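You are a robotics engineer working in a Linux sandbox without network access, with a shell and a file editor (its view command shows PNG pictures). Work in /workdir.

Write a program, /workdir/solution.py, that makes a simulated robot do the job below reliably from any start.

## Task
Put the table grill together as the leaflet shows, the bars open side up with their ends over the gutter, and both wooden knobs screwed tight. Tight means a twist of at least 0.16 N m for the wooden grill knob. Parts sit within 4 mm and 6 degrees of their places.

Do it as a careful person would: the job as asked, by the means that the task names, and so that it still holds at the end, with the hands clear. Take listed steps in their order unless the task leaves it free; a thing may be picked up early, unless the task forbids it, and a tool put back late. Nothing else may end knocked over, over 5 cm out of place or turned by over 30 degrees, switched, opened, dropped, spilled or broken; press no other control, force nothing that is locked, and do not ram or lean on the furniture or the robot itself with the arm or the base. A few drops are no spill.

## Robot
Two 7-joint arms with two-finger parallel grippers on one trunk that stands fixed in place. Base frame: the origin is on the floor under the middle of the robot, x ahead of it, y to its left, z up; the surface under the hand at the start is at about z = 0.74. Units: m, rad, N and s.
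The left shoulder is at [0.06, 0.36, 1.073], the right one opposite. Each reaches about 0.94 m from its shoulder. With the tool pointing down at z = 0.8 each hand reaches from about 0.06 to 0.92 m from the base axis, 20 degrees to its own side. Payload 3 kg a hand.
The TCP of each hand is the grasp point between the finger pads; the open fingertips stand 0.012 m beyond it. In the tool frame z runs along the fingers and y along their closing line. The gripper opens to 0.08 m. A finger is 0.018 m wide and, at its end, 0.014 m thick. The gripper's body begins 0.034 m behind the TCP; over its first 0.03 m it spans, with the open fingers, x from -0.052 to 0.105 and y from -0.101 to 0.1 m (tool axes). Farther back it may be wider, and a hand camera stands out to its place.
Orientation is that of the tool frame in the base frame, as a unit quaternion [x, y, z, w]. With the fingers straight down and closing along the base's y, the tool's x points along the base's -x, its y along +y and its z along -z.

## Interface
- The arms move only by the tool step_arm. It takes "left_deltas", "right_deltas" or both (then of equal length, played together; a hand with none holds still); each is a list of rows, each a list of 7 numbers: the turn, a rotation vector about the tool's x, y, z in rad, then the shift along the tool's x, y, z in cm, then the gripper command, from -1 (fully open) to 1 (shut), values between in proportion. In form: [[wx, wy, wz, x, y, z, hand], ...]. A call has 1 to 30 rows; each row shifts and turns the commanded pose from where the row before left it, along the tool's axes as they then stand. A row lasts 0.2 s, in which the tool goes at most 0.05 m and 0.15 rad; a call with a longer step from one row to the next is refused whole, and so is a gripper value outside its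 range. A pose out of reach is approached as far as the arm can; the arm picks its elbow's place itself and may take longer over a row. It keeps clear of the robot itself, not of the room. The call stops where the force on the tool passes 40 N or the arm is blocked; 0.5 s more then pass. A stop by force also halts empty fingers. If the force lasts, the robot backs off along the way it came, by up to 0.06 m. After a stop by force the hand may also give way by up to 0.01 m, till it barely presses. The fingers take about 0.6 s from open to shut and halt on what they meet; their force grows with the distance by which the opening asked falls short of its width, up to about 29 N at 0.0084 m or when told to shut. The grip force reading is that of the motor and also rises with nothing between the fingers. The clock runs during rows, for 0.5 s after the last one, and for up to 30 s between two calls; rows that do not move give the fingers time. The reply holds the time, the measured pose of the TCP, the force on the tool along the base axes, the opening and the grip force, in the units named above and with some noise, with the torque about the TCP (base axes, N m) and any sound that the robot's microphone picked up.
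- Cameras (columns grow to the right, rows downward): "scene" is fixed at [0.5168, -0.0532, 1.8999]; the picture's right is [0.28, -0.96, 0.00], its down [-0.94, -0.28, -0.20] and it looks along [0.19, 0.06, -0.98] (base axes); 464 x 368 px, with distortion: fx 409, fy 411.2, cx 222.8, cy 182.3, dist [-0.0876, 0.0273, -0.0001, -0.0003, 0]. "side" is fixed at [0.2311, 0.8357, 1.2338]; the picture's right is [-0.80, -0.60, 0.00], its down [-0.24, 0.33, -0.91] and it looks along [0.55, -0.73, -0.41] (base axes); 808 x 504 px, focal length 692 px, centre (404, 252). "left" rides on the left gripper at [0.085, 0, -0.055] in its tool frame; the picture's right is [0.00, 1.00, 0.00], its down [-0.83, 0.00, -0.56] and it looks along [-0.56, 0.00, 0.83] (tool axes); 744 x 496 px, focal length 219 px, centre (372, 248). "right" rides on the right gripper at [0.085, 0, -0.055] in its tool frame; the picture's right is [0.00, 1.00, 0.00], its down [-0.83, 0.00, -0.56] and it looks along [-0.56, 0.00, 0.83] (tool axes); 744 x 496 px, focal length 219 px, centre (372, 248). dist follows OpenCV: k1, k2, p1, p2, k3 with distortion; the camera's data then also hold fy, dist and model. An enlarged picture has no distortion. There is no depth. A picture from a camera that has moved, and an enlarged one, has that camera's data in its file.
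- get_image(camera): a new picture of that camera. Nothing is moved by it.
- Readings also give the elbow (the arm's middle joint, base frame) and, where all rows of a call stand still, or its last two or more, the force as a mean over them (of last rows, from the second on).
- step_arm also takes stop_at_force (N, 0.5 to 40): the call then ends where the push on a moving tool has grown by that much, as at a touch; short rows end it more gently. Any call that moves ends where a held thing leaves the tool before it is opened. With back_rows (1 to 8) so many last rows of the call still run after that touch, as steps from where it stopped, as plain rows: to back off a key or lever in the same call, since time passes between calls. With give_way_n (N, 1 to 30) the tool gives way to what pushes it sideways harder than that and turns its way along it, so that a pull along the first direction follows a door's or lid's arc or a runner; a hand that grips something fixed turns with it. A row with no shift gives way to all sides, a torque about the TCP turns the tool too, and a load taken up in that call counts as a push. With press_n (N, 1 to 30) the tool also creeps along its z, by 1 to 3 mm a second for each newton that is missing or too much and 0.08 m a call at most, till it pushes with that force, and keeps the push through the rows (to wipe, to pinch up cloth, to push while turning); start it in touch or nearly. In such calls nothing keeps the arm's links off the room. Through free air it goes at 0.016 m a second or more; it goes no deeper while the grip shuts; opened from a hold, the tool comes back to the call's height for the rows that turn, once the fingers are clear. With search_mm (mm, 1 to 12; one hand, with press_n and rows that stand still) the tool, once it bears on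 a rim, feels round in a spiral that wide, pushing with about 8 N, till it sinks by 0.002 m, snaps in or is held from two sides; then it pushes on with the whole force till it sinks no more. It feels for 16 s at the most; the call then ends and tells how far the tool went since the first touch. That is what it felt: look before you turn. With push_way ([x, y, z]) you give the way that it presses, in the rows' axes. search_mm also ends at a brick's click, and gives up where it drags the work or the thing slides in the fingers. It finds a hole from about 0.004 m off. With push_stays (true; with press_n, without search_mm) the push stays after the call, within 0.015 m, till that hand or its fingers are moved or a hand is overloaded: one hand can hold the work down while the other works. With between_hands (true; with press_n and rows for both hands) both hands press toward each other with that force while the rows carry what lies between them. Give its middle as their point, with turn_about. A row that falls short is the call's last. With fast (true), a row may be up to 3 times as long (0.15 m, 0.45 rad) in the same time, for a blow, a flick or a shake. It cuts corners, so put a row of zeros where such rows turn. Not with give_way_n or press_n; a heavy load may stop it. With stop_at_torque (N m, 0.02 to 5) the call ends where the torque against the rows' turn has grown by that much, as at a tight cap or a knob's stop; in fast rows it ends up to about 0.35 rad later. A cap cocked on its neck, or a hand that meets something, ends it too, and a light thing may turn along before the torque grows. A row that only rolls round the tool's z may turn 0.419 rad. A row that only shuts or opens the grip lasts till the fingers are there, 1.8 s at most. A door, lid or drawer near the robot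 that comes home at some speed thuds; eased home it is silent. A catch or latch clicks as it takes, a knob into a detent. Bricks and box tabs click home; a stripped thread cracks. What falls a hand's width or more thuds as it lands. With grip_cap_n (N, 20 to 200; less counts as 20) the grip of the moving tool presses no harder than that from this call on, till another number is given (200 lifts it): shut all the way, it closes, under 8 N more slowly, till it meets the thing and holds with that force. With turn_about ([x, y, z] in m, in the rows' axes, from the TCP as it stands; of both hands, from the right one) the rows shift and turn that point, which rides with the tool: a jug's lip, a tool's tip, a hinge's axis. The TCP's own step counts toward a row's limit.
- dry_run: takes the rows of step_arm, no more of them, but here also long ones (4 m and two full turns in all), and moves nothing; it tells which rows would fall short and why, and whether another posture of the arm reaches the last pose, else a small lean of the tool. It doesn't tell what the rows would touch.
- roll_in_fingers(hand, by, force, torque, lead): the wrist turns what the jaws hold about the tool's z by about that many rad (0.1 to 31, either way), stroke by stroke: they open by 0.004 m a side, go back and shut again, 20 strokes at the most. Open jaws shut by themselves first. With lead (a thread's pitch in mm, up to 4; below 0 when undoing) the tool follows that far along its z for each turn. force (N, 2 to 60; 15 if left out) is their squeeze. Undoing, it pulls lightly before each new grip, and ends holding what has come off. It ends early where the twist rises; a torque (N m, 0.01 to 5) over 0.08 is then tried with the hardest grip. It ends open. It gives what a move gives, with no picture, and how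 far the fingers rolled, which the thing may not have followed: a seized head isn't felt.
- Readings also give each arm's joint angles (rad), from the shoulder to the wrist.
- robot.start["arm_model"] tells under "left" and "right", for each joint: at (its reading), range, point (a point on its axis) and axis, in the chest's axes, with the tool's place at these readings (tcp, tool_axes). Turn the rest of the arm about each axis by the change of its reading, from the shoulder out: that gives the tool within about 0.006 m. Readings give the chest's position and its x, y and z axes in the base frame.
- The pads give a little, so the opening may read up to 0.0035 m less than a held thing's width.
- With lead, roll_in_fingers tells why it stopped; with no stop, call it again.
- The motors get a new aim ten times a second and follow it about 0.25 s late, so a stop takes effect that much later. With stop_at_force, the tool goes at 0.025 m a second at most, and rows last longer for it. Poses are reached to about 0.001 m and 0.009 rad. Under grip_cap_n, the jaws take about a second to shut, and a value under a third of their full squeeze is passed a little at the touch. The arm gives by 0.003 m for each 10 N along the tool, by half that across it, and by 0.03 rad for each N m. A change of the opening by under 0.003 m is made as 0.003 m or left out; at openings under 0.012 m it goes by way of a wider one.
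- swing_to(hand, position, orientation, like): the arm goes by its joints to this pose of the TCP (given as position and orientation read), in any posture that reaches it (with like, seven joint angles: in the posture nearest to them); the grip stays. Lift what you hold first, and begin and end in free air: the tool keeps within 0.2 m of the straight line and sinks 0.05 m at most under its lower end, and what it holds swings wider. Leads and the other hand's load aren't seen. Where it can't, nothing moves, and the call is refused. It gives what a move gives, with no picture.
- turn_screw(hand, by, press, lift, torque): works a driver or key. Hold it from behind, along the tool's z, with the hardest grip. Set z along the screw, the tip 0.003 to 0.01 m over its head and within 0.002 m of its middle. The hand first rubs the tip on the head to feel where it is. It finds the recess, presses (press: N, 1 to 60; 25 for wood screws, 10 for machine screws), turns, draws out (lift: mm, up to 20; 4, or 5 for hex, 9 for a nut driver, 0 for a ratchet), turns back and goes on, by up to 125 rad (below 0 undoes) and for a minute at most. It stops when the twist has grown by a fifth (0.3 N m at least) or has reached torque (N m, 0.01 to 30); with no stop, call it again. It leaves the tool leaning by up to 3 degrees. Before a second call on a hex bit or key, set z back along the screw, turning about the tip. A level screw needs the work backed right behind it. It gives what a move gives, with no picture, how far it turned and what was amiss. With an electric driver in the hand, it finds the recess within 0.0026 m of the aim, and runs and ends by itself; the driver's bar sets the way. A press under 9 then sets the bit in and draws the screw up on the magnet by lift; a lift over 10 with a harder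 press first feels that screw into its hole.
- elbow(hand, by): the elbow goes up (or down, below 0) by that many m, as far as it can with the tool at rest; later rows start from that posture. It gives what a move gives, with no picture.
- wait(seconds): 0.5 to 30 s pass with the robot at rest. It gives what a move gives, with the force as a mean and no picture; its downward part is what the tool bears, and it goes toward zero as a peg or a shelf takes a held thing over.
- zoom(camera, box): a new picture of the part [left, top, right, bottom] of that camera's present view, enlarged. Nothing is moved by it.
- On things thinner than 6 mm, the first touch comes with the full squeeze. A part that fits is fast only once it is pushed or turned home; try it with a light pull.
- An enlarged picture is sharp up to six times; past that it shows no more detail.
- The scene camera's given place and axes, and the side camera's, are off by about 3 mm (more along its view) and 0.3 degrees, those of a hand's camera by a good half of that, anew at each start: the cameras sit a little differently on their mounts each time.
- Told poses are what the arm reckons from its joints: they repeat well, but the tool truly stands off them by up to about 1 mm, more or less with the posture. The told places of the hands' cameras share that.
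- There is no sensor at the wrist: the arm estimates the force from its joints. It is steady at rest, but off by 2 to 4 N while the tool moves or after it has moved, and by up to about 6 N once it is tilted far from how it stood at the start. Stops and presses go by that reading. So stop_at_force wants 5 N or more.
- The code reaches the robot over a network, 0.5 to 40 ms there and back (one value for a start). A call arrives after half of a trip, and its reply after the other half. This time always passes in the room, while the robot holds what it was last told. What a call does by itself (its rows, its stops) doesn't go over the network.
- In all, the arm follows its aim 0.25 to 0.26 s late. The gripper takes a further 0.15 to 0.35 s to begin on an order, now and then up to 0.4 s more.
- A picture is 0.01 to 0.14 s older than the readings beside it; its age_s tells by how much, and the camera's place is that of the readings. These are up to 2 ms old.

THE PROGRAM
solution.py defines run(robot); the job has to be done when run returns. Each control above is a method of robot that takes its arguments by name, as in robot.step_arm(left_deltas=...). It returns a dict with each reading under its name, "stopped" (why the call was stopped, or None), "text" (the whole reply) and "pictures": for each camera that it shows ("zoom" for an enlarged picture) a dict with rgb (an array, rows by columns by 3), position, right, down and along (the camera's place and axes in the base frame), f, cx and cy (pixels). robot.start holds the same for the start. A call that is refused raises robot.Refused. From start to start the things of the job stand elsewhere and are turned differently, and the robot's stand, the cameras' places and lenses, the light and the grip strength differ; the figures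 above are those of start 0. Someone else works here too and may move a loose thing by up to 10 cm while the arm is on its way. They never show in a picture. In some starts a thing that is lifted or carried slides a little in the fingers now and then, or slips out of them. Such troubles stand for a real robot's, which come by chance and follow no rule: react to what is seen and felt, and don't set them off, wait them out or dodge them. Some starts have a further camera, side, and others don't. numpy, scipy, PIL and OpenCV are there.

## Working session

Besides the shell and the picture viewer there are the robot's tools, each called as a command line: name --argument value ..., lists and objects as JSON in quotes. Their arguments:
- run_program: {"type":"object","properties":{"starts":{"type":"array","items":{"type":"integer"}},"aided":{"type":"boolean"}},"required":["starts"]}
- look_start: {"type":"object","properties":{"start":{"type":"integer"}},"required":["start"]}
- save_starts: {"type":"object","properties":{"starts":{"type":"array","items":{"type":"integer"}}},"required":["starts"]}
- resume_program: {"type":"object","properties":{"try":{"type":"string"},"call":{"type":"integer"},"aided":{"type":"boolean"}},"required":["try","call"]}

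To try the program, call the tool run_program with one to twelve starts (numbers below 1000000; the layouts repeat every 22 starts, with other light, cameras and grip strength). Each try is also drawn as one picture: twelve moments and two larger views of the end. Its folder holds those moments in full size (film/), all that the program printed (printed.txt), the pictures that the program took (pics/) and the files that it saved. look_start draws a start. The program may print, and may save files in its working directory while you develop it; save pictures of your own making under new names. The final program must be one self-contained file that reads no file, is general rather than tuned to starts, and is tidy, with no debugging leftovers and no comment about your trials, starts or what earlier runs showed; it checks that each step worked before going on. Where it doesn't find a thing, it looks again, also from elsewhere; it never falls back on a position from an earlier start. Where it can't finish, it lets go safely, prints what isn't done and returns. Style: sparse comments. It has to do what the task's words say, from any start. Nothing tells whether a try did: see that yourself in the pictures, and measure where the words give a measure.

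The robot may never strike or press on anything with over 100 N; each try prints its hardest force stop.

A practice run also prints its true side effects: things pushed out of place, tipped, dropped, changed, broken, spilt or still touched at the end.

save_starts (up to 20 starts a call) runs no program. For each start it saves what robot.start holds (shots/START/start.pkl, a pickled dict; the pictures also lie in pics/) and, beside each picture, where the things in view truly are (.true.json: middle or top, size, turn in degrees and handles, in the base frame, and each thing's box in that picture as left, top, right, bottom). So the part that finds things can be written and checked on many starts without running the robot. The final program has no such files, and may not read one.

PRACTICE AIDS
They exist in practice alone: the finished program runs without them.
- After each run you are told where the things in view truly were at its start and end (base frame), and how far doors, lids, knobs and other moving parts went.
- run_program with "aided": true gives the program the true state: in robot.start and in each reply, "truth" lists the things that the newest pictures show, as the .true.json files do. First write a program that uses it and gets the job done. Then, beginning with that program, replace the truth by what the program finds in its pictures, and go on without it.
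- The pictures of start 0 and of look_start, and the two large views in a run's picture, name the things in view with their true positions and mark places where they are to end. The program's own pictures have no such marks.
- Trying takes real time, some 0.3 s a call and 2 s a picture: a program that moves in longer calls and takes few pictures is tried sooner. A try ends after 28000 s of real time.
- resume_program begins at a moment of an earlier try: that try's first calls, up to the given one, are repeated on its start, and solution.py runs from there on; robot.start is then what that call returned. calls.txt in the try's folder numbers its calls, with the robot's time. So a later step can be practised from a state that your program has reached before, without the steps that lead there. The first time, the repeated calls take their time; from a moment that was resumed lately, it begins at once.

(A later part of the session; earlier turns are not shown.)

```bash
cd /workdir/src; sed -n 170,216p 10_shapes.py; sed -n 1,112p 20_vision.py
```

```text
FOREARM = Solid([lathe([(60, -60), (60, 430)], sides=8)], step=40)


class FingerPads:
    """The edges of the open finger pads that the hand's own camera sees."""
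    radius = 55

    def __init__(self):
        x, root, tip = 8.74, -6.23, 8.82
        lines = [((x, 41, tip), (x, 53, tip)), ((x, 49.43, -5), (x, 49.43, 8)), ((x, 54.24, -3), (x, 54.24, 8)),
                 ((x, 41, root), (x, 48, root)), ((-x, 41, root), (-x, 48, root)), ((8, 48.47, root), (-8, 48.47, root))]
        lines += [((s * 8, 40, root), (s * 4, 40, root)) for s in (-1, 1)]
        lines += [((s * x, 40, -6), (s * x, 40, -1)) for s in (-1, 1)]
        lines = np.array(lines)
        lines = np.r_[lines, lines * (1, -1, 1)]
        self.points = np.vstack([np.linspace(a, b, 8) for a, b in lines])
        self.tangents = np.repeat(unit(lines[:, 1] - lines[:, 0]), 8, axis=0)
        self.solid = self

    def outline(self, eye, stride=1):
        return np.arange(len(self.points))


class Kind:
    """twins: turns that leave it the same; rests: ways it can lie, the usual first; tint: see likeness();
    merit: how well a picture has to match for the thing to be taken as there."""

    def __init__(self, name, solid, count, twins, rests, tint, merit):
        self.name, self.solid, self.count, self.twins, self.tint, self.merit = name, solid, count, twins, tint, merit
        self.rests = [shift(z=-apply(R, solid.corners)[:, 2].min()) @ R for R in rests]


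LEVEL = np.eye(4)
END_FOR_END = [LEVEL, turn('z', 180)]
TABLE_TINT, STEEL_TINT = (0, 0, .035), (.09, -.01, .05)
BODY = Kind('body', Solid(body_pieces(), 6), 1, [LEVEL], [LEVEL], (.065, .045, .05), .3)
BRICK = Kind('brick', Solid([box((-55, 55), (-22.5, 22.5), (-12.5, 12.5))], 3), 4,
             END_FOR_END + [turn('x', 180), turn('y', 180)], [LEVEL, turn('x', 90)], (.56, -.28, .09), .5)
BEARER = Kind('bearer', Solid(bearer_pieces(), 3), 2, END_FOR_END, [LEVEL, turn('x', 90)], (.11, -.03, .06), .5)
GUTTER = Kind('gutter', Solid(gutter_pieces(), 3), 1, END_FOR_END,
              [LEVEL, turn('x', 90), turn('x', 180)], STEEL_TINT, .4)
BAR = Kind('bar', Solid(bar_pieces(), 3), 6, END_FOR_END, [LEVEL, turn('x', 60), turn('x', 180)], STEEL_TINT, .48)
KNOB = Kind('knob', Solid(knob_pieces(), 2.5, crease=.6), 2, [turn('x', a) for a in range(0, 360, 15)],
            [LEVEL, turn('y', -90), turn('y', 90)], (.41, -.3, .075), .46)
PARTS, STEEL = [BRICK, BEARER, GUTTER, BAR, KNOB], [BEARER, GUTTER, BAR]
OUTLINE = BODY.solid.points[::20]


# ---------------------------------------------------------------- pictures and model fitting

def thin_edges(image):
    """Strength (0 to 1) and direction (in eighths of a half turn) of an image's edges."""
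    gx, gy = (cv2.Sobel(image, cv2.CV_32F, *order, scale=1 / 8) for order in ((1, 0), (0, 1)))
    xx, yy, xy = (np.einsum('ijk,ijk->ij', a, b) for a, b in ((gx, gx), (gy, gy), (gx, gy)))
    # What is left of the gradient after blurring is shade, not an edge.
    sx, sy = cv2.GaussianBlur(gx, (0, 0), 3), cv2.GaussianBlur(gy, (0, 0), 3)
    size = np.sqrt(xx + yy)
    sharp = size - .8 * np.sqrt(np.einsum('ijk,ijk->ij', sx, sx) + np.einsum('ijk,ijk->ij', sy, sy))
    angle = np.arctan2(cv2.GaussianBlur(2 * xy, (0, 0), 1), cv2.GaussianBlur(xx - yy, (0, 0), 1)) / 2
    rows, columns = np.indices(size.shape, np.float32)
    du, dv = np.cos(angle), np.sin(angle)
    ridge = ((size >= cv2.remap(size, columns + du, rows + dv, cv2.INTER_LINEAR))
             & (size > cv2.remap(size, columns - du, rows - dv, cv2.INTER_LINEAR)))
    return ridge * edge_strength(sharp, grain(size)), (angle * np.float32(8 / np.pi) + 4) % 8


def grain(gradient):
    sample = gradient[::3, ::3]
    return float(np.percentile(sample[sample > 0], 25)) if sample.any() else 1.


def edge_strength(gradient, noise):
    above = np.maximum(gradient - 1.2 * noise, 0)
    return above / (above + noise + 1.5)


def chroma(rgb):
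    logs = np.log(rgb.astype(np.float32) + 4)
    return logs[..., ::2] - logs[..., 1:2]


def likeness(colours, tint):
    """A tint is the chroma relative to the table's, and how far that may be off."""
    return np.exp(-((colours - np.float32(tint[:2])) ** 2).sum(-1) / np.float32(2 * tint[2] ** 2))


def edge_maps(edges, blur, shrink=1):
    """For eight directions, how much nearer to an edge each pixel is than its surroundings are."""
    strength, direction = edges
    maps = []
    for k in range(8):
        lines = strength * np.clip(1.6 - abs((direction - k + 4) % 8 - 4), 0, 1)
        lines = cv2.resize(lines, None, fx=1 / shrink, fy=1 / shrink, interpolation=cv2.INTER_AREA)
        near = np.minimum(cv2.GaussianBlur(lines, (0, 0), blur / shrink) * (2.5 * blur), 1)
        width = int(10 * blur / shrink) | 1
        maps.append((120 * (near - .7 * cv2.blur(near, (width, width)))).astype(np.int8))
    return np.array(maps)


def direction_bins(tangents):
    return np.round(np.arctan2(tangents[..., 1], tangents[..., 0]) * 8 / np.pi).astype(int) % 8


class Thing:
    def __init__(self, kind, T):
        self.kind, self.solid, self.T = kind, kind.solid, T
        self.match, self.merit, self.origin = 0, 0, T

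    @property
    def place(self):
        return self.T[:3, 3]

    @property
    def tipped(self):
        return self.kind is not KNOB and max((self.T @ twin)[2, 2] for twin in self.kind.twins) < .97


class View:
    """An undistorted picture. Its camera T may be corrected by a fit, as far as doubt allows."""

    def __init__(self, rgb, T, focal, centre, doubt, camera, hands):
        self.rgb, self.T, self.focal, self.centre = rgb, T, focal, centre
        self.doubt, self.camera, self.hands = doubt, camera, hands
        image = cv2.GaussianBlur(np.sqrt(rgb.astype(np.float32) + 4) * 16, (0, 0), .8)
        self.image = cv2.transform(image, 1.8 * np.eye(3) - .8 / 3)
        self.size = np.array(rgb.shape[1::-1])
        self.noise = grain(norm(self.image[2:, 1:-1] - self.image[:-2, 1:-1], axis=2) / 2 ** .5)
        self.maps, self.correction = {}, np.zeros(6)

    @property
    def eye(self):
        return self.T[:3, 3]

    def anchor(self):
        """Keeps the camera near where a fit has put it."""
        self.doubt, self.correction = self.doubt * .3, np.zeros(6)

    def project(self, points):
        local = (points - self.eye) @ self.T[:3, :3]
        return self.centre + self.focal * local[..., :2] / np.maximum(local[..., 2:], 1e-3)

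    def depth(self, points):
        return (points - self.eye) @ self.T[:3, 2]

    def shows(self, points, others=()):
        pixels = self.project(points)
        seen = ((pixels > 5) & (pixels < self.size - 6)).all(1)
        blockers = [(solid, T, 1.5) for solid, T in self.hands] + [(o.solid, o.T, -.15) for o in others]
        for solid, T, margin in blockers:
            back = inv(T)
            eye, local = apply(back, self.eye), apply(back, points)
            sight = unit(local - eye)
            near = np.flatnonzero(seen & (norm(np.cross(sight, eye), axis=1) < solid.radius))
            if len(near):
                seen[near] = ~solid.hides(eye, local[near], margin)
        return seen

    def visible(self, thing, others, most=500):
```

```bash
cd /workdir/src; cat 30_robot.py 40_bench.py
```

```text
# ---------------------------------------------------------------- arms and cameras

class Trouble(Exception):
    """A step went wrong, so that the things have to be looked at anew."""


def tool_down(place, yaw=0, pitch=0):
    """At yaw 0 the hand's camera is toward the robot; pitch swings the fingertips away from it."""
    return shift(*place) @ turn('z', yaw) @ turn('y', 180 - pitch)


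def rigid(place, axes):
    return pose(1000 * np.array(place), Rotation.from_matrix(axes).as_matrix())


def eased(count):
    return (1 - np.cos(np.arange(1, count + 1) * np.pi / count)) / 2


class Camera:
    def __init__(self, name, picture):
        self.name, self.lens = name, picture
        self.size = np.array(picture['rgb'].shape[1::-1])
        self.told = self.told_pose(picture)
        self.fix, self.white = np.eye(4), np.zeros(2, np.float32)

    @staticmethod
    def told_pose(picture):
        return rigid(picture['position'], np.c_[picture['right'], picture['down'], picture['along']])

    def pixels(self, T, points):
        lens, local = self.lens, apply(inv(T), points)
        local[:, 2] = np.maximum(local[:, 2], .2 * norm(local, axis=1))
        matrix = np.array([[lens['f'], 0, lens['cx']], [0, lens.get('fy', lens['f']), lens['cy']], [0, 0, 1]])
        distortion = np.array(lens.get('dist', np.zeros(5)), float)
        return cv2.projectPoints(local, np.zeros(3), np.zeros(3), matrix, distortion)[0][:, 0]


class Arm:
    UPPER, FORE, WRIST_OFFSET, TOOL = 326.6, 392.8, 88, 207

    def __init__(self, name, start):
        model = start['arm_model'][name]
        chest = rigid(start['chest position'], np.transpose(start['chest axes']))
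        self.name, self.side = name, 1 if name == 'left' else -1
        self.shoulder = apply(chest, 1000 * np.array(model['point'][1]))
        self.rolls = np.sort(self.side * np.degrees(model['range'][6]))
        self.camera = Camera(name, start['pictures'][name])
        self.opening, self.parked, self.load, self.in_hand, self.grasp = 80, False, None, None, None
        self.read(start)
        self.mount = inv(self.T) @ self.camera.told

    def read(self, reply):
        def reading(key):
            return np.array(reply[f'{self.name}_{key}'])
        self.width, self.squeeze = 1000 * reading('grip_width'), reading('finger_force')
        self.force, self.elbow = reading('contact_force'), 1000 * reading('elbow')
        self.joints = np.degrees(reading('joint angles'))  # DEV
        self.roll = self.side * np.degrees(reading('joint angles')[6])
        self.stand(pose(1000 * reading('position'), Rotation.from_quat(reading('orientation')).as_matrix()))

    def stand(self, T):
        self.T = T
        if self.load:
            self.load.T = T @ self.in_hand

    def holds(self, grasp):
        width, leeway = grasp.becomes.width, 5 * grasp.rolls
        return self.opening == 0 and max(.6, width - 4 - leeway) < self.width < width + 2.5 + leeway

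    def take(self, thing, grasp):
        """The jaws centre and square what they shut on; for the rest it stays as it was seen."""
        slack = step_between(inv(grasp.T), inv(self.T) @ thing.T) * (1, 0, 1, 0, 1, 0)
        self.load, self.in_hand, self.grasp = thing, nudged(inv(grasp.becomes.T), slack), grasp.becomes

    def overhead(self, T):
        """A pose over that one from which the arm can swing freely."""
        out = (T[:3, 3] - self.shoulder) * (1, 1, 0)
        place = self.shoulder + unit(out) * min(norm(out), 720)
        return pose((*place[:2], max(T[2, 3], SWING_HEIGHT)), T[:3, :3])

    def posture(self, T):
        """With the elbow up: the reach to spare, the forearm's twist and the tool's roll."""
        z = T[:3, 2]
        forearm = unit((T[:3, 3] - self.shoulder) * (1, 1, 0))
        for _ in range(4):
            out = unit(forearm - (forearm @ z) * z)
            arm = T[:3, 3] - self.TOOL * z - self.WRIST_OFFSET * out - self.shoulder
            length, level = norm(arm), unit(arm * (1, 1, 0))
            corner = np.arccos(min(1, (self.FORE ** 2 + length ** 2 - self.UPPER ** 2) / (2 * self.FORE * length)))
            dip = corner + .21 - np.arcsin(arm[2] / length)
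            forearm = level * np.cos(dip) - UP * np.sin(dip)
        under = -level * np.sin(dip) - UP * np.cos(dip)
        twist = np.degrees(np.arctan2(z @ np.cross(forearm, under), z @ under))
        roll = np.degrees(np.arctan2(-out @ T[:3, 1], -out @ T[:3, 0]))
        return self.UPPER + self.FORE - length, twist, self.rolls.mean() + wrap(roll - self.rolls.mean())

    def strain(self, T):
        """How awkward that pose is; infinite where the arm cannot take it."""
        spare, twist, roll = self.posture(T)
        room = min(roll - self.rolls[0], self.rolls[1] - roll)
        if spare < 6 or abs(twist) > 125 or room < 8:
            return np.inf
        return max(0, 25 - spare) / 10 + max(0, abs(twist) - 70) / 30 + max(0, 30 - room) / 15 + abs(roll) / 120

    def line(self, start, goal, speed=45):
        """Poses, one for each row, that turn the way round on which the wrist keeps off its stop."""
        quaternion = Rotation.from_matrix(goal[:3, :3] @ start[:3, :3].T).as_quat()
        swing = heading(goal[:3, 3] - self.shoulder) - heading(start[:3, 3] - self.shoulder)
        roll = self.posture(start)[2]
        natural = swing + self.posture(goal)[2] - (self.roll + wrap(roll - self.roll) if start is self.T else roll)
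        yaw = wrap(2 * np.degrees(np.arctan2(quaternion[2], quaternion[3])))
        if abs(yaw) > 30:
            yaw = natural + wrap(yaw - natural)
        step = step_between(start, pose(goal[:3, 3], (turn('z', -yaw) @ goal)[:3, :3]))
        rows = max(norm(step[:3]) / speed, (norm(step[3:]) + np.radians(abs(yaw))) / .145)
        path = []
        for s in eased(int(np.ceil(1.58 * rows)) or 1):
            T = nudged(start, s * step)
            path.append(pose(T[:3, 3], (turn('z', s * yaw) @ T)[:3, :3]))
        return path

    def through(self, goals, speed=45):
        return [T for start, goal in zip([self.T] + goals, goals) for T in self.line(start, goal, speed)]

    def rows(self, path):
        rows = []
        for A, B in zip([self.T] + path, path):
            step = inv(A) @ B
            turned = Rotation.from_matrix(step[:3, :3]).as_rotvec()
            rows.append(np.r_[turned, step[:3, 3] / 10, 1 - self.opening / 40].tolist())
        return rows

    def solids(self, camera):
        opening = 2 * round(self.width / 2)
        if camera is self.camera:
            return [(hand_solid(opening, False), self.T)]
        along = unit(apply(self.T, np.array([0, 0, -self.TOOL])) - self.elbow)
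        across = unit(np.cross(UP, along))
        return [(hand_solid(opening), self.T), (FOREARM, pose(self.elbow, np.c_[across, np.cross(along, across), along]))]


class Rig:
    def __init__(self, robot):
        self.robot = robot
        self.arms = self.left, self.right = Arm('left', robot.start), Arm('right', robot.start)
        self.scene = Camera('scene', robot.start['pictures']['scene'])

    def other(self, arm):
        return self.right if arm is self.left else self.left

    def call(self, control, **arguments):
        try:
            reply = getattr(self.robot, control)(**arguments)
        except self.robot.Refused as refusal:
            raise Trouble(f'{control} was refused: {refusal}')
        if 'left_position' in reply:
            for arm in self.arms:
                arm.read(reply)
        DEV.called(self, control, arguments, reply)  # DEV
        return reply

    def play(self, paths, **options):
        """Takes the hands along their paths together; tells why they were stopped, if they were."""
        count = max(map(len, paths.values()))
        paths = {arm: path + path[-1:] * (count - len(path)) for arm, path in paths.items()}
        for row in range(0, count, 30):
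            rows = {f'{arm.name}_deltas': arm.rows(path[row:row + 30]) for arm, path in paths.items()}
            reply = self.call('step_arm', **rows, **options)
            if reply['stopped']:
                return reply['stopped']

    def reaches(self, arm, goals):
        path = arm.through(goals)
        rows = arm.rows(path[::-(len(path) // 30 + 1)][::-1])
        reply = self.call('dry_run', **{f'{arm.name}_deltas': rows})
        if 'fall short' in reply['text']: DEV.log('   dry', reply['text'][-400:], arm.joints)  # DEV
        return 'fall short' not in reply['text']

    def swing(self, arm, T):
        """Goes by the joints, which puts the elbow up and unwinds the wrist; does nothing where that is refused."""
        _, twist, roll = arm.posture(T)
        like = (-arm.side * heading(T[:3, 3] - arm.shoulder), 10, 0, 110, -arm.side * twist, 60, arm.side * roll)
        try:
            reply = self.call('swing_to', hand=arm.name, position=(T[:3, 3] / 1000).tolist(), like=np.radians(like).tolist(),
                              orientation=Rotation.from_matrix(T[:3, :3]).as_quat().tolist())
        except Trouble as trouble:
            DEV.log('   swing', trouble)  # DEV
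            return
        DEV.log('   swung', arm.name, gap(arm.T, T), arm.joints)  # DEV
        if reply['stopped']:
            raise Trouble(reply['stopped'])

    def move(self, ways, speed=45, within=6):
        """Takes each hand through its poses in free air, and corrects it till it is that near the last."""
        paths = {arm: arm.through(goals, speed) + goals[-1:] for arm, goals in ways.items()}
        for _ in range(3):
            stopped = self.play(paths)
            if stopped:
                raise Trouble(stopped)
            misses = {arm: np.hypot(*np.multiply(gap(arm.T, goals[-1]), (1, 1.5))) for arm, goals in ways.items()}
            paths = {arm: arm.through(ways[arm][-1:]) + ways[arm][-1:] for arm in ways if misses[arm] > within}
            if not paths or max(misses.values()) > 30:
                break
        for arm in paths: misses[arm] > 6 and DEV.log('   missed', arm.name, step_between(ways[arm][-1], arm.T) * (1, 1, 1, 57, 57, 57), ways[arm][-1][:3].T.ravel(), arm.posture(ways[arm][-1]), arm.force, arm.joints, arm.elbow, self.call('dry_run', **{arm.name + '_deltas': arm.rows(ways[arm][-1:])})['text'][-300:])  # DEV
        if max(misses.values()) > 6:
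            raise Trouble('a hand did not get to its place')

    def feel(self, arm, goal, force=6, speed=1.5):
        """A slow straight move that ends at a touch; tells how far it fell short."""
        step = step_between(arm.T, goal)
        count = int(max(norm(step[:3]) / speed, norm(step[3:]) / .02)) + 1
        self.play({arm: [nudged(arm.T, step * (k + 1) / count) for k in range(count)]}, stop_at_force=force)
        return (goal[:3, 3] - arm.T[:3, 3]) @ unit(step[:3])

    def grip(self, openings):
        for arm, opening in openings.items():
            arm.opening = opening
        self.play({arm: [arm.T] for arm in openings})

    def zoom(self, camera, low, high):
        size = np.clip((high - low) / camera.size, 1 / 6, .999).max() * camera.size
        low = np.clip((low + high - size) / 2, 0, camera.size - size)
        picture = self.call('zoom', camera=camera.name, box=[*map(int, low), *map(int, low + size)])['pictures']['zoom']
        told = camera.told_pose(picture)
        for arm in self.arms:
            if arm.camera is camera:
                arm.stand(told @ inv(arm.mount))
        doubt = spread(.7, .08) if camera is self.scene else spread(.4, .1)
        return View(picture['rgb'], told @ camera.fix, picture['f'], np.array([picture['cx'], picture['cy']]) - .5,
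                    doubt, camera, [solid for arm in self.arms for solid in arm.solids(camera)])

    def look(self, arm, points, border=10):
        """An enlarged view of those points from that hand, or from the scene camera if there is none."""
        camera = arm.camera if arm else self.scene
        pixels = camera.pixels((arm.T @ arm.mount if arm else camera.told) @ camera.fix, points)
        pixels = np.clip(pixels, 0, camera.size)
        return self.zoom(camera, pixels.min(0) - border, pixels.max(0) + border)

    def mosaic(self, low, high, focal=1150):
        """The scene camera's view of that part of the table, put together from enlargements."""
        camera = self.scene
        pixels = camera.pixels(camera.told, grid(low, high, 20, TABLE + 20))
        pixels = pixels[((pixels > 0) & (pixels < camera.size)).all(1)]
        size = np.floor(camera.size * min(1, camera.lens['f'] / focal))
        counts = np.ceil((np.ptp(pixels, axis=0) - 6) / (size - 6)).astype(int)
        corners = pixels.min(0) + np.array(list(np.ndindex(*counts))) * (size - 6)
        return stitch([self.zoom(camera, corner, corner + size) for corner in corners
                       if ((pixels > corner + 3) & (pixels < corner + size - 3)).all(1).sum() > 8])

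    def calibrate(self, arm):
        """Finds how the camera truly sits on the hand, from its view of the open fingers."""
        pads = Thing(FingerPads(), arm.T)
        view = self.look(arm, apply(arm.T, pads.solid.points), 18)
        view.T, view.hands, pads.T = arm.mount, [], np.eye(4)
        grope(pads, [view], spread(2, 0))
        view.T, view.doubt, pads.T = inv(pads.T) @ view.T, spread(2, .17), np.eye(4)
        fit({pads: spread(0, 0)}, [view])
        if pads.match > .4:
            arm.camera.fix = inv(arm.mount) @ view.T
        DEV.log('pads', arm.name, pads.match, arm.camera.fix[:3, 3])  # DEV


# ---------------------------------------------------------------- what lies where

TABLE_LOW, TABLE_HIGH = (480, -680), (960, 680)


def resting(along, about, rise=0, tilt=0):
    return spread((along, along, rise), (tilt, tilt, about))


def bottom(solid, T):
    return apply(T, solid.corners)[:, 2].min()


def clearance(solid, T, others, most=10):
    """The least distance from a solid in that pose to those things; below 0 where they overlap."""
    for other in others:
        between = inv(T) @ other.T
        if norm(between[:3, 3]) < solid.radius + other.solid.radius + most:
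            most = solid.nearest(apply(between, other.solid.points), most)
            most = other.solid.nearest(apply(inv(between), solid.points), most)
    return most


def balance_white(view, others):
    """Takes the commonest colour on the middle of the table for the table's."""
    points = grid((570, -300), (900, 300), 12, TABLE)
    colours = chroma(view.colours(points[view.shows(points, others)]))
    white = np.median(colours, 0)
    for radius in (.15, .06, .03, .03):
        off = norm(colours - white, axis=1)
        white = np.median(colours[off <= max(radius, np.percentile(off, 10))], 0)
    view.camera.white = white.astype(np.float32)


def find_body(scene, views, before=None, contents=()):
    """Finds the grill's body, and by it how the scene camera truly stands."""
    brackets = box((-126, -116, -106, 106, 116, 126), (-115, -108, -100), [46.3])

    def brightness(body):
        points = apply(body.T, brackets)
        return np.concatenate([v.colours(points[v.shows(points, [body])])[:, 1] for v in [scene] + views]).mean()

    def inside(body):
        return [Thing(thing.kind, body.T @ inv(before.T) @ thing.T) for thing in contents]

    scene.doubt, bodies = spread(0, 0), []
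    for T in Plan(scene, (500, -400), (950, 400), TABLE + 72, 4, rim=220).scan(BODY, LEVEL, TABLE, 4 if contents else 2):
        body = min((Thing(BODY, T @ twin) for twin in END_FOR_END),
                   key=lambda body: gap(body.T, before.T)[1] if contents else brightness(body))
        grope(body, [scene], resting(4, 1.2), inside(body), 500)
        fit({body: resting(3, 1, 5)}, [scene], inside(body))
        bodies.append(body)
    body = max(bodies, key=lambda body: body.match)
    told, rough = scene.T @ inv(scene.camera.fix), body.T
    grope(body, views, resting(6, .4, 4), inside(body))
    fit({body: resting(5, 1, 5)}, views, inside(body))
    scene.T, scene.doubt, scene.correction = body.T @ inv(rough) @ scene.T, spread(4, .3), np.zeros(6)
    fit({body: resting(3, 1, 3)}, views + [scene], inside(body))
    scene.camera.fix = inv(told) @ scene.T
    return body


def overlap(thing, other):
    if BODY in (thing.kind, other.kind):
        return clearance(thing.solid, thing.T, [other]) < -1.4
    inner = apply(inv(other.T) @ thing.T, thing.solid.spots * .75)
    return ((inner @ other.solid.hull[:, :3].T + other.solid.hull[:, 3]).max(1) < 1).mean() > .07


def judge(kind, T, views, others, tilt=None):
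    """Fits a guessed part to the views that show it best; its merit tells how likely it is there."""
    thing = Thing(kind, T)
    spots = apply(T, thing.solid.spots[:30])
    shown = sorted(views[1:], key=lambda v: -v.shows(spots, others).mean() / norm(v.eye - thing.place))
    views = [copy.copy(view) for view in views[:1] + shown[:2]]
    if tilt:
        doubt = resting(0, 12, 0, 2 * tilt) if kind is KNOB else resting(0, 1.5, 0, tilt)
        sight, across = thing.place - views[0].eye, unit(np.cross(UP, T[:3, 0] + .01))
        doubt[:3, :3] = np.c_[np.cross(across, UP) * (2 + kind.solid.radius / 30), across * 2, unit(sight) * 7]
        grope(thing, views, doubt, others, tries=800)
    fit({thing: resting(2, 3, 3, 3)}, views, others)
    thing.merit = thing.match + .25 * min(tinted(thing, views, others), .6)
    return thing


def rolled_right(rivals, views, others, rolls=range(20, 360, 20)):
    """Of those guesses, and of the first rolled about its axis, the one that explains the most."""
    kind, T = rivals[0].kind, rivals[0].T
    rivals = rivals + [judge(kind, T @ turn('x', roll), views, others, 5) for roll in rolls]
    return max(rivals, key=lambda rival: explained(rival, views, others))


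class Search:
    """Finds the parts that the views show besides the known things; the first view is the scene camera's."""
    # For each round: how many ways of lying are tried, how tilted a part may be, and how high it lies.
    ROUNDS = [(1, 1, 11), (2, 1, 11), (3, 2, 11), (1, 5, 11), (3, 5, 30), (2, 5, 50), (2, 5, 78)]

    def __init__(self, views, known):
        self.views, self.known, self.guesses, self.weighed = views, known, [], set()
        for view in views:
            view.doubt = spread(0, 0)

    def likeliest(self, margin=0, spare=0):
        found = list(self.known)
        for guess in sorted(self.guesses, key=lambda guess: guess.kind.merit - guess.merit):
            wanted = sum(thing.kind is guess.kind for thing in found) < guess.kind.count + spare
            likely = guess.merit > guess.kind.merit + margin and guess.place[0] < TABLE_BACK
            if wanted and likely and not any(overlap(guess, thing) for thing in found):
                found.append(guess)
        return found

    def sure(self):
        return [thing for thing in self.likeliest(.06)
                if thing in self.known or thing in self.weighed or not (thing.kind in STEEL and thing.tipped)]

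    def guess(self, kind, T, others, tilt):
        guess = judge(kind, T, self.views, others, tilt)
        self.guesses.append(guess)
        # A bearer looks much the same a notch farther on, and a knob end for end.
        if kind is BEARER and guess.merit > .45:
            self.guesses += [judge(kind, guess.T @ shift(notch), self.views, others) for notch in (-42, 42)]
        if kind is KNOB and .2 < guess.merit < .6:
            self.guesses.append(judge(kind, guess.T @ turn('z', 180), self.views, others, max(tilt, 3)))

    def weigh_rolls(self):
        """A steel part's edges fit nearly as well in a wrong roll, so the doubtful ones are tried in all."""
        sure = self.sure()
        wanted = [kind for kind in STEEL if sum(thing.kind is kind for thing in sure) < kind.count]
        for guess in self.likeliest(-.1, 1):
            if guess.kind in wanted and guess in self.guesses and guess not in {*sure, *self.weighed}:
                rivals = [other for other in self.guesses if other.kind is guess.kind and overlap(guess, other)]
                best = rolled_right([guess] + rivals, self.views, sure)
                DEV.log('  weighed', DEV.say(guess), guess.merit, '->', DEV.say(best), best.merit)  # DEV
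                self.guesses = [other for other in self.guesses if other in sure or other not in rivals] + [best]
                self.weighed.add(best)

    def run(self, earlier):
        plan, tried = Plan(self.views[0], TABLE_LOW, TABLE_HIGH, TABLE + 32, 2), collections.defaultdict(list)
        self.guesses += [judge(thing.kind, thing.T, self.views, self.known) for thing in earlier]
        for rests, tilt, height in self.ROUNDS:
            sure, found = self.sure(), self.likeliest()
            masked = [thing for thing in sure if height < 20 or thing.kind is not BODY]
            for kind in PARTS:
                missing = kind.count - sum(thing.kind is kind for thing in (sure if height < 20 else found))
                for rest in kind.rests[:rests] * (missing > 0):
                    poses = plan.scan(kind, rest, TABLE + height, missing + 6, masked, tried[kind] * (tilt < 5))
                    tried[kind] += poses
                    for T in poses:
                        self.guess(kind, T, sure, tilt)
            if rests * tilt > 2:
                self.weigh_rolls()
        return self.likeliest()


class Room:
    """How far each place on the table is from its edge and from all that stands there but the things of the job."""
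    STEP = 4

    def __init__(self, scene, things):
        size = np.subtract(TABLE_HIGH, TABLE_LOW) // self.STEP
        rgb = scene.plan_view(TABLE_LOW, size, self.STEP, TABLE, cv2.blur(scene.rgb, (3, 3)))
        bare = (likeness(chroma(rgb) - scene.camera.white, TABLE_TINT) > .1) & (rgb.min(2) > 0)
        points = grid(TABLE_LOW, np.subtract(TABLE_HIGH, self.STEP), self.STEP, TABLE)
        hidden = (abs(apply(inv(things[0].T), points)[:, :2]) < (149, 94)).all(1)
        for thing in things:
            if bottom(thing.solid, thing.T) < TABLE + 4 or thing.place[2] > TABLE + 45:
                back = inv(thing.T)
                hidden |= thing.solid.hides(apply(back, scene.eye), apply(back, points), 6)
        hidden = hidden.reshape(size).T
        free = cv2.medianBlur((bare | hidden).astype(np.uint8), 5)
        free[:, :int(np.median(free[len(free) // 5:-len(free) // 5].argmax(1)))] = 0
        self.distances = self.STEP * cv2.distanceTransform(np.pad(free, 1), cv2.DIST_L2, 5)[1:-1, 1:-1]
        cv2.imwrite('room.png', np.hstack([rgb[..., ::-1], np.repeat(np.clip(self.distances * 2 + 60. * free, 0, 255)[..., None], 3, 2).astype(np.uint8)]))  # DEV

    def around(self, points):
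        cells = np.round((points[..., :2] - TABLE_LOW) / self.STEP).astype(int)
        cells = np.clip(cells, 0, np.array(self.distances.shape[::-1]) - 1)
        return self.distances[cells[..., 1], cells[..., 0]]
```

```bash
cd /workdir/src; cat 50_plan.py
```

```text
# ---------------------------------------------------------------- grasps and plans

class Grasp:
    """The tool's pose in a part's frame, what the jaws span there, and how much it is to be avoided.

    gaps are the ways to come down on the part: the room left beside it for the one finger and the other.
    Shutting may turn the part, into the grasp that this one becomes or, where that is open, by an unknown roll.
    """

    def __init__(self, T, width, cost, gaps):
        self.T, self.width, self.cost, self.gaps = T, width, cost, gaps
        self.wide = width + 2 * max(map(min, gaps))
        self.release = max(12, width + 4)
        self.becomes, self.rolls = self, False


SNUG = [(1.5, 1.5), (2.5, 2.5), (4, 4), (7, 7)]
LOPSIDED = SNUG + [pair[::way] for pair in ((1.5, 2.5), (1.5, 4.5), (2.5, 32.5)) for way in (1, -1)]


def grasps(kind, width, tip, cost=0, pitches=(0, 6, 12, 20, 28), side=LEVEL, gaps=SNUG):
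    """Grasps from above with the fingertips at that point, once the part is turned by side."""
    found = []
    for flip, pitch, sign in itertools.product((0, 180), pitches, (-1, 1)):
        T = inv(side) @ tool_down(np.add(tip, (0, 0, pitch / 12)), flip, sign * pitch) @ shift(z=-12)
        if not any(np.allclose(twin @ T, grasp.T) for twin in kind.twins for grasp in found):
            found.append(Grasp(T, width, cost + pitch / 12, gaps))
    return found


def pinches(kind, width, y, z, openings):
    """Grasps on an upright sheet of a long part: at its middle or, at need, off it."""
    gaps = [((opening - width) / 2,) * 2 for opening in openings]
    return grasps(kind, width, (0, y, z), gaps=gaps) + [
        grasp for x in (-42, 42) for grasp in grasps(kind, width, (x, y, z), 4, (0, 15), gaps=gaps)]


def righting(kind, width, y, z):
    """Pinches on the sheet of a part that leans over, which set it upright as they shut."""
    found = []
    for side in (turn('x', 25), turn('x', 45)):
        sheet = apply(side, box([0], (y - width / 2, y + width / 2), (z, kind.solid.high[2])))[:, 1]
        tip = np.array([0, sheet.mean(), bottom(kind.solid, side) + z - kind.solid.low[2]])
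        for grasp in grasps(kind, np.ptp(sheet), tip, 2, (0, 12, 24), side, [(3, 3)]):
            grasp.becomes = Grasp(shift(*(0, y, z) - tip) @ side @ grasp.T, width, 0, [(3, 3)])
            found.append(grasp)
    return found


def across(kind, rolls, offsets):
    """Grasps over the whole width of a part that has rolled over, for passing it to the other hand."""
    found = []
    for side, x in itertools.product((turn('x', roll) for roll in rolls), offsets):
        corners = apply(side, kind.solid.corners)
        low, high = corners.min(0), corners.max(0)
        tip = x, (low[1] + high[1]) / 2, max(low[2] + .5, high[2] - 18)
        found += grasps(kind, high[1] - low[1], tip, 4 + abs(x) / 40, (0, 20), side)
    for grasp in found:
        grasp.rolls = kind is not BRICK
    return found


AXIAL = grasps(KNOB, 32, (0, 0, 2), 0, (0,), turn('y', -90))[0]
GRASPS = {
    BODY: [grasp for sign in (-1, 1) for side, tips in ((LEVEL, box(range(-105, 106, 35), [86.5], [53])),
                                                        (turn('z', 90), box((-42, 42), [141.5], [66])))
           for tip in tips for grasp in grasps(BODY, 3, tip * (1, sign, 1), 0, (0, 12, 24), side, [(8.5, 8.5)])]
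    + [grasp for u in (-162, 162) for grasp in grasps(BODY, 40, (u, 0, 51), 2, (0, 12))],
    BRICK: [grasp for z, cost in ((-2.5, 0), (2, .5), (4.5, 2)) for grasp in grasps(BRICK, 45, (0, 0, z), cost, gaps=LOPSIDED)],
    BEARER: pinches(BEARER, 4, 0, 2.5, (12, 18)),
    GUTTER: pinches(GUTTER, 2.4, 13.5, -2, (8, 12)),
    BAR: pinches(BAR, 2, 10.9, 1.6, (8,)),
    # A lying knob taken aslant from its head's side can be stood on its stud by the same hand.
    KNOB: ([Grasp(tool_down((12, 0, 2), 0, -pitch), 32, cost, SNUG) for pitch, cost in ((45, 0), (40, .3), (35, .6))]
           + grasps(KNOB, 24, (-17, 0, -12), 0, (0, 15)) + grasps(KNOB, 32, (11, 0, -12), 0, (0, 15))
           + grasps(KNOB, 52, (0, 0, -10), 2, (0,), turn('z', 90)) + [AXIAL]
           + grasps(KNOB, 24, (0, 0, 8), 1, (0, 30), turn('y', 90))),
}
RESCUES = {
    BRICK: across(BRICK, [90], (0, 30)),
    BEARER: righting(BEARER, 4, 0, 2.5) + across(BEARER, (70, 90, 110), (0, -42, 42)),
    GUTTER: righting(GUTTER, 2.4, 13.5, -2) + across(GUTTER, (70, 90, 110, 180), (0, -25, 25)),
    BAR: righting(BAR, 2, 10.9, 1.6) + across(BAR, range(60, 181, 20), (0, -35, 35)),
}


class Slot:
    """A part's place in the body's frame."""

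    def __init__(self, kind, T):
        self.kind, self.T = kind, T
        # Where a wall is too near for the fingers, a brick is set on one edge and let go leaning.
        leans = (0, 5, -5, 8, -8, 11, -11) if kind is BRICK else (0,)
        edges = [shift(0, -22.5 * np.sign(lean), -12.5) for lean in leans]
        self.releases = [T @ edge @ turn('x', lean) @ inv(edge) for lean, edge in zip(leans, edges)]

        walls = box((.35 * T[0, 3], .83 * T[0, 3]) if kind is KNOB else (-145, 145), (-90, 90), (20, 82))
        self.surroundings = np.r_[apply(T, kind.solid.corners), apply(raised(T, 40), kind.solid.corners), walls]
        self.slack = 11 if kind is KNOB else 4.5
        self.hops = [(0, 0)] + [(size * u, size * v) for size in (1, 1.8) for u, v in ((1, 0), (-1, 0), (0, 1), (0, -1))]

    def nearest(self, thing, body):
        """Of the part's like poses in this place, the one nearest to the thing's."""
        return min((self.T @ twin for twin in self.kind.twins), key=lambda T: gap(body.T @ T, thing.T)[1])

    def miss(self, thing, body):
        """How far, and by what angle, the thing is off this place."""
        between = inv(body.T @ self.nearest(thing, body)) @ thing.T
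        if self.kind is KNOB:
            return norm(between[:3, 3]), np.degrees(np.arccos(min(1, between[0, 0])))
        step = step_between(LEVEL, between)
        # A bar's roll shows poorly, and its notches leave it none.
        return norm(step[:3]), np.degrees(norm(step[3:] * (.5 if self.kind is BAR else 1, 1, 1)))

    def offside(self, thing, body):
        """How far the ends of a part that is still held are from where they can drop into place."""
        ends = box((thing.solid.low[0], thing.solid.high[0]), [0], [0])
        off = apply(thing.T, ends) - apply(body.T @ self.nearest(thing, body), ends)
        return max(norm(off[:, :2], axis=1).max() - 1.5 - 2 * (self.kind is BRICK), off[:, 2].max() - self.slack,
                   np.ptp(off[:, 2]) - 3 if self.kind is not KNOB else 0)

    def holds(self, thing, body):
        """Whether the part sits here; a knob need only be on its stud."""
        far, angle = self.miss(thing, body)
        return far < 12 and angle < 12 if self.kind is KNOB else far < 3.3 and angle < 4.8


STEPS = [
    [Slot(BRICK, shift(u, 0, 32.5) @ turn('z', 90)) for u in (-94.5, 94.5)],
    [Slot(BRICK, shift(u, 0, 32.5) @ turn('z', 90)) for u in (-31.5, 31.5)],
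    [Slot(BEARER, shift(0, v, z)) for v, z in ((72, 77), (-72, 71))],
    [Slot(GUTTER, shift(0, -103.5, 57))],
    [Slot(BAR, shift(u, -6.4, 87.4) @ turn('z', 90) @ turn('y', -2.4)) for u in range(-105, 106, 42)],
    [Slot(KNOB, shift(u, 0, EAR_TOP + 26) @ turn('y', -90)) for u in (-STUD_U, STUD_U)],
]


def hand_room(T, opening, things, floor):
    """The clearance of the hand, and of the space that its jaws shut on, from the things, the floor and the table's back."""
    solid = hand_solid(opening)
    corners = apply(T, solid.corners)
    heights = corners[:, 2] - np.where(solid.corners[:, 2] > -10, floor - 1.5, TABLE + 18)
    room = clearance(solid, T, things, min(6, heights.min(), TABLE_BACK - corners[:, 0].max()))
    return clearance(jaw_space(opening), T, things, room) if room > -.3 and opening > 20 else room


def tightness(room):
    return np.inf if room < -.3 else 3 / max(room, .7) - .5 + 4 * max(0, .7 - room)


def first(items):
    return items[0]


def pose_cost(arm, T):
    return arm.strain(T) + 6 * abs(T[2, 1]) if T[2, 2] < -.54 else np.inf


def overhang(T, ground):
    """How far the palm reaches beyond the ground that the parts stood on, where there may be taller things."""
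    return max(0, (apply(T, box([0], (-101, 101), [-34]))[:, :2] @ ground[:, :2].T + ground[:, 2]).max())


def take_cost(arm, thing, grasp, things, ground):
    """The cost of taking a thing so, and the tool's pose and opening to do it with."""
    best, base = (np.inf, None, None), pose_cost(arm, thing.T @ grasp.T) + grasp.cost
    if base < np.inf:
        others = [other for other in things if other is not thing]
        floor = bottom(thing.solid, thing.T)
        for a, b in grasp.gaps[::-1]:
            T, opening = thing.T @ grasp.T @ shift(y=(a - b) / 2), grasp.width + a + b
            cost = base + abs(a - b) / 40 + overhang(T, ground) / (8 if thing.kind is BRICK else 80)
            if cost + tightness(min(a, b) + .5) < best[0]:
                cost += tightness(min(hand_room(T, opening, others, floor), min(a, b) + .5))
                best = min(best, (cost, T, opening), key=first)
    return best


def give_cost(arm, slot, body, grasp, things):
    """The cost of leaving a part in that slot, and the tool's pose for it."""
    best = np.inf, None
    tools = [body.T @ release @ twin @ grasp.T for release in slot.releases for twin in slot.kind.twins]
    for cost, T in sorted(((pose_cost(arm, T), T) for T in tools), key=first):
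        for drop in (0, 1.5, 3):
            if cost + drop / 2 < best[0]:
                room = hand_room(raised(T, drop), grasp.release - 2, things, TABLE)
                best = min(best, (cost + drop / 2 + tightness(room), raised(T, drop)), key=first)
    return best


def meeting(tools, ceiling, body):
    """The cost and pose of a part in free air in which each arm reaches its tool pose in the part's frame."""
    left, right = (tools[arm][:3, 2] for arm in sorted(tools, key=lambda arm: -arm.side))
    level = pose(axes=Rotation.align_vectors([0, 1, 0], right - left)[0].as_matrix())
    options = []
    for yaw, lean, roll in itertools.product((0, -25, 25), (0, -25, 25), range(0, 360, 30)):
        R = turn('z', yaw) @ turn('x', lean) @ turn('y', roll) @ level
        if max((R @ T)[2, 2] for T in tools.values()) < .2:
            low = min(bottom(hand_solid(50), R @ T) for T in tools.values())
            for place in ((660, 250), (660, -250), (640, 180), (640, -180), (660, 0)):
                M = shift(*place, ceiling + 20 - low) @ R
                cost = sum(max(arm.strain(M @ T), arm.strain(M @ T @ shift(z=-70))) for arm, T in tools.items())
                over = (abs(apply(inv(body.T), M[:3, 3])[:2]) < (200, 140)).all()
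                options.append((cost + (M[2, 3] - TABLE) / 80 + over, M))
    return min(options + [(np.inf, None)], key=first)


class Route:
    """How a part gets into a slot: straight, or passed from hand to hand where its grasp won't do."""

    def __init__(self, job, slot):
        self.job, self.slot, self.kind, self.known = job, slot, slot.kind, {}

    def onward(self, arm, held, passes):
        """The cost from that hold on, and the other hand's (twin, grasp) if the part has to be passed."""
        if (arm, held, passes) not in self.known:
            if passes == 0:
                step = give_cost(arm, self.slot, self.job.body, held, self.job.things)[0], None
            else:
                step = self.onward(arm, held, 0)
                step = step if step[0] < np.inf else self.passing(arm, held, passes)
            self.known[arm, held, passes] = step
        return self.known[arm, held, passes]

    def passing(self, arm, held, passes):
        other, options = self.job.rig.other(arm), []
        for grasp in GRASPS[self.kind]:
            cost = self.onward(other, grasp, passes - 1)[0] + grasp.cost + 5
            for twin in self.kind.twins[::6 if self.kind is KNOB else 1]:
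                T = twin @ grasp.T
                if cost < np.inf and T[:3, 2] @ held.T[:3, 2] < .4:
                    room = clearance(hand_solid(grasp.wide), T, [Hand(held.wide, held.T)], 12)
                    options.append((cost + tightness(room / 2 - 2) - .5 * T[:3, 2] @ held.T[:3, 2], twin, grasp))
        for cost, twin, grasp in sorted(options, key=first)[:4]:
            if cost < np.inf:
                cost += meeting({arm: held.T, other: twin @ grasp.T}, self.job.ceiling, self.job.body)[0]
            if cost < np.inf:
                return cost, (twin, grasp)
        return np.inf, None

    def takes(self, things):
        """Each way to take one of the things: (cost, arm, thing, twin, grasp)."""
        job = self.job
        for thing, arm in itertools.product(things, job.rig.arms):
            way, lying = norm(thing.place - job.body.place) / 300, thing.T
            others = [other for other in job.things if other is not thing]
            usable = list(itertools.product(self.kind.twins, GRASPS[self.kind]))
            if thing.tipped:
                usable += [(twin, grasp) for twin, grasp in itertools.product(self.kind.twins, RESCUES[self.kind])
                           if abs((lying @ twin @ grasp.T)[2, 1]) < .27]
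            for twin, grasp in usable:
                cost = take_cost(arm, Thing(self.kind, lying @ twin), grasp, others, job.ground)[0]
                if cost < np.inf:
                    yield cost + way + job.misgiving(thing, lying @ twin @ grasp.T), arm, thing, twin, grasp

    def best_take(self, things):
        takes = sorted(self.takes(things), key=first)
        for passes in range(3):
            best = np.inf, None
            for cost, arm, thing, twin, grasp in takes:
                if cost + 5 * passes < best[0]:
                    cost += self.onward(arm, grasp.becomes, passes)[0]
                    best = min(best, (cost, (arm, thing, twin, grasp)), key=first)
            if best[1]:
                break
        return best

    def best_shove(self, things, limit):
        """A short slide that makes one of the things cheaper to take than limit: (arm, tool pose, shift)."""
        job, best = self.job, (limit, None)
        for thing, length, angle in itertools.product(things * (self.kind is not BEARER), (15, 35, 65), range(0, 360, 45)):
            lying, others = thing.T, [other for other in job.things if other is not thing]
            move = length * turn('z', heading(lying[:3, 0]) + angle)[:3, 0]
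            way = [shift(*share * move) @ lying for share in (0, .25, .5, .75, 1)]
            rooms = [clearance(thing.solid, T, others, 3) for T in way]
            if bottom(thing.solid, lying) < TABLE + 4:
                rooms = [min(room, job.room.around(apply(T, thing.solid.spots)).min()) for room, T in zip(rooms, way)]
            if min(rooms) > rooms[0] - 1:
                thing.T = way[-1]
                cost, thing.T = self.best_take([thing])[0] + 1 + length / 12, lying
                if cost < best[0]:
                    strain, arm, T = fingertip_on(job.rig.arms, thing, move, others, job.ground)
                    best = min(best, (cost + strain / 10, (arm, T, move)), key=first)
        DEV.log('shove', limit, best[0], best[1] and (best[1][0].name, best[1][1][:3].T.ravel(), best[1][2]))  # DEV
        return best[1]


def fingertip_on(arms, thing, move, others, ground):
    """The cost, arm and tool pose for pressing on the middle of a thing, in order to slide it by move."""
    points = apply(thing.T, thing.solid.points)
    top = points[np.argsort(norm(points[:, :2] - thing.place[:2], axis=1))[:len(points) // 3], 2].max()
    options = []
    for arm, yaw, pitch in itertools.product(arms, range(0, 360, 30), (0, -15, 15, -30, 30)):
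        T = tool_down((*thing.place[:2], top + abs(pitch) / 7), yaw, pitch) @ shift(z=-12)
        cost = abs(pitch) / 12 + max(pose_cost(arm, end) + overhang(end, ground) / 8 for end in (T, shift(*move) @ T))
        if cost < np.inf:
            cost += tightness(min(hand_room(end, 2, others, TABLE) for end in (T, shift(*move) @ T)))
        options.append((cost, arm, T))
    return min(options, key=first)


def resting_place(arm, things, room):
    """The tool's pose for setting its load down: where it was taken, or else on the nearest free spot."""
    load, spots = arm.load, grid((580, -560), (860, 560), 20, TABLE)
    spots = spots[room.around(spots) > 20]
    spots = spots[np.argsort(norm(spots - load.place, axis=1))]
    places = (shift(*spot) @ turn('z', yaw) @ rest for rest in load.kind.rests for spot in spots for yaw in range(0, 360, 30))
    for P in itertools.chain([load.origin], places):
        T = P @ inv(arm.in_hand)
        free = P is load.origin or room.around(apply(P, load.solid.spots[:100])).min() > 8
        if (free and pose_cost(arm, T) < 6 and clearance(load.solid, P, things, 25) > (24 if P is not load.origin else 0)
                and hand_room(T, arm.grasp.release, things, bottom(load.solid, P)) > -.3):
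            return T
    raise Trouble(f'there is nowhere to put the {load.kind.name} down')


def footing(places, yaw, room, parts):
    """For the body at each of those places: how far its feet are from any edge, and it from any part."""
    axes = turn('z', yaw)[:3, :3]
    feet = room.around(places[:, None] + box((-128, 128), (-73, 73), [0]) @ axes.T).min(1) - 11
    points = np.vstack([apply(part.T, part.solid.points[::12]) for part in parts] + [np.zeros(3)])
    local = abs((points[None] - places[:, None]) @ axes)[..., :2]
    sizes = np.where(points[:, 2:] > TABLE + 42, (192, 123), (143, 88))
    return np.minimum(feet, (local - sizes).max(2).min(1))


def station(arms, body, room, parts):
    """The pose of the body in which the hands reach all its places and it hinders the taking of no part."""
    left, right = arms
    points = np.vstack([apply(part.T, part.solid.points[::12]) for part in parts] + [np.zeros(3)])
    holds = {part: [T for twin in part.kind.twins for grasp in GRASPS[part.kind]
                    for T in [part.T @ twin @ grasp.T] if T[2, 2] < -.96][::2] for part in parts}

    def spare(arm, T, point, yaw=0, pitch=0):
        return arm.posture(tool_down(apply(T, np.array(point)), yaw, pitch))[0]

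    def awkwardness(T):
        reach = [spare(left, T, (u, 0, 100), 0, 6) for u in (-110, 110)]
        reach += [max(spare(arm, T, (u, 0, 110)) for arm in arms) for u in (-STUD_U, STUD_U)]
        if any(part.kind in (BRICK, BEARER, GUTTER) for part in parts):
            reach += [spare(right, T, (0, v, 90), 90, pitch) for v, pitch in ((72, 0), (-72, 0), (-118, 12))]
            reach += [spare(right, T, (u, 0, 45), 0, 6) for u in (-110, 110)]
        stand = footing(T[None, :3, 3], heading(T[:3, 0]), room, parts)[0]
        ears = (abs(apply(inv(T), points)[:, :2]) - (192, 20)).max(1).min()
        way, angle = gap(body.T, T)
        return (np.exp((16 - min(reach)) / 8) + np.exp((16 - stand) / 8) + np.exp((12 - ears) / 8)
                + way / 400 + angle / 150 + 1.5 * (T is not body.T))

    def hindrance(part, T):
        rooms = []
        for hold in holds[part]:
            rooms.append(clearance(hand_solid(30), hold, [Thing(BODY, T)], 10))
            if rooms[-1] == 10:
                break
        return min(4, np.exp((6 - max(rooms + [0])) / 3))

    poses = [shift(x, y, body.place[2]) @ turn('z', yaw)
             for x in range(610, 711, 10) for y in range(-160, 121, 10) for yaw in (-90, 90)
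             if abs(wrap(yaw - heading(body.T[:3, 0]))) < 110]
    best = np.inf, body.T
    for cost, T in sorted(((awkwardness(T), T) for T in poses + [body.T]), key=first):
        if cost < best[0]:
            best = min(best, (cost + sum(hindrance(part, T) - hindrance(part, shift(z=-1000)) for part in parts), T), key=first)
    return best[1]


def body_way(body, goal, room, parts):
    """Poses that slide the body to the goal, in each as near to it as there is room for."""
    yaw, angle = heading(body.T[:3, 0]), wrap(heading(goal[:3, 0]) - heading(body.T[:3, 0]))
    way, places = [body.T], grid((600, -200), (820, 200), 6, body.place[2])
    for turned in np.arange(0, angle, np.copysign(15, angle))[:-1]:
        stand = np.minimum(*(footing(places, yaw + turned + a, room, parts) for a in (0, np.copysign(10, angle))))
        cost = np.exp((16 - stand) / 6) + norm(places - goal[:3, 3], axis=1) / 40
        way.append(shift(*places[np.argmin(cost + norm(places - way[-1][:3, 3], axis=1) / 100)]) @ turn('z', yaw + turned))
    return way + [goal]


def sampled(way, length, angle):
    """Poses along the way, at most that far apart, with its corners rounded and its ends eased."""
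    steps = []
    for A, B in zip(way, way[1:]):
        count = int(np.divide(gap(A, B), (length, angle)).max()) + 1
        steps += [step_between(A, B) / count] * count
    window = np.hanning(int(12 / angle) + 3)[1:-1]
    steps = np.transpose([np.convolve(column, window / window.sum()) for column in np.transpose(steps)])
    return list(itertools.accumulate(steps, nudged, initial=way[0]))[1:]


def wall_grips(arms, way, things):
    """A grasp on the body's walls for each hand, with which both can follow the way."""
    poses, options = way[:1] + sampled(way, 80, 30), []
    for arm in arms:
        options.append([])
        for grasp in GRASPS[BODY]:
            strains = [arm.strain(T @ grasp.T) for T in poses]
            rolls = [arm.posture(T @ grasp.T)[2] for T in poses]
            if max(strains) < np.inf and abs(np.diff(rolls)).max() < 90:
                cost = max(strains) + grasp.cost + tightness(hand_room(way[0] @ grasp.T, grasp.wide, things, TABLE))
                options[-1].append((cost, grasp))
    pairs = []
    for (a, left), (b, right) in itertools.product(*options):
        apart = norm(left.T[:3, 3] - right.T[:3, 3])
        abreast = min((T @ left.T)[1, 3] - (T @ right.T)[1, 3] for T in poses)
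        offset = norm(left.T[:2, 3] + right.T[:2, 3]) / 2
        if apart > 150 and abreast > 60 and a + b < np.inf:
            pairs.append((a + b + offset / 60 + 150 / abreast, left, right))
    for _, left, right in sorted(pairs, key=first):
        if clearance(hand_solid(20), left.T, [Hand(20, right.T)], 40) > 35:
            return dict(zip(arms, (left, right)))
    return {}


class Hand:
    def __init__(self, opening, T):
        self.solid, self.T = hand_solid(opening), T
```

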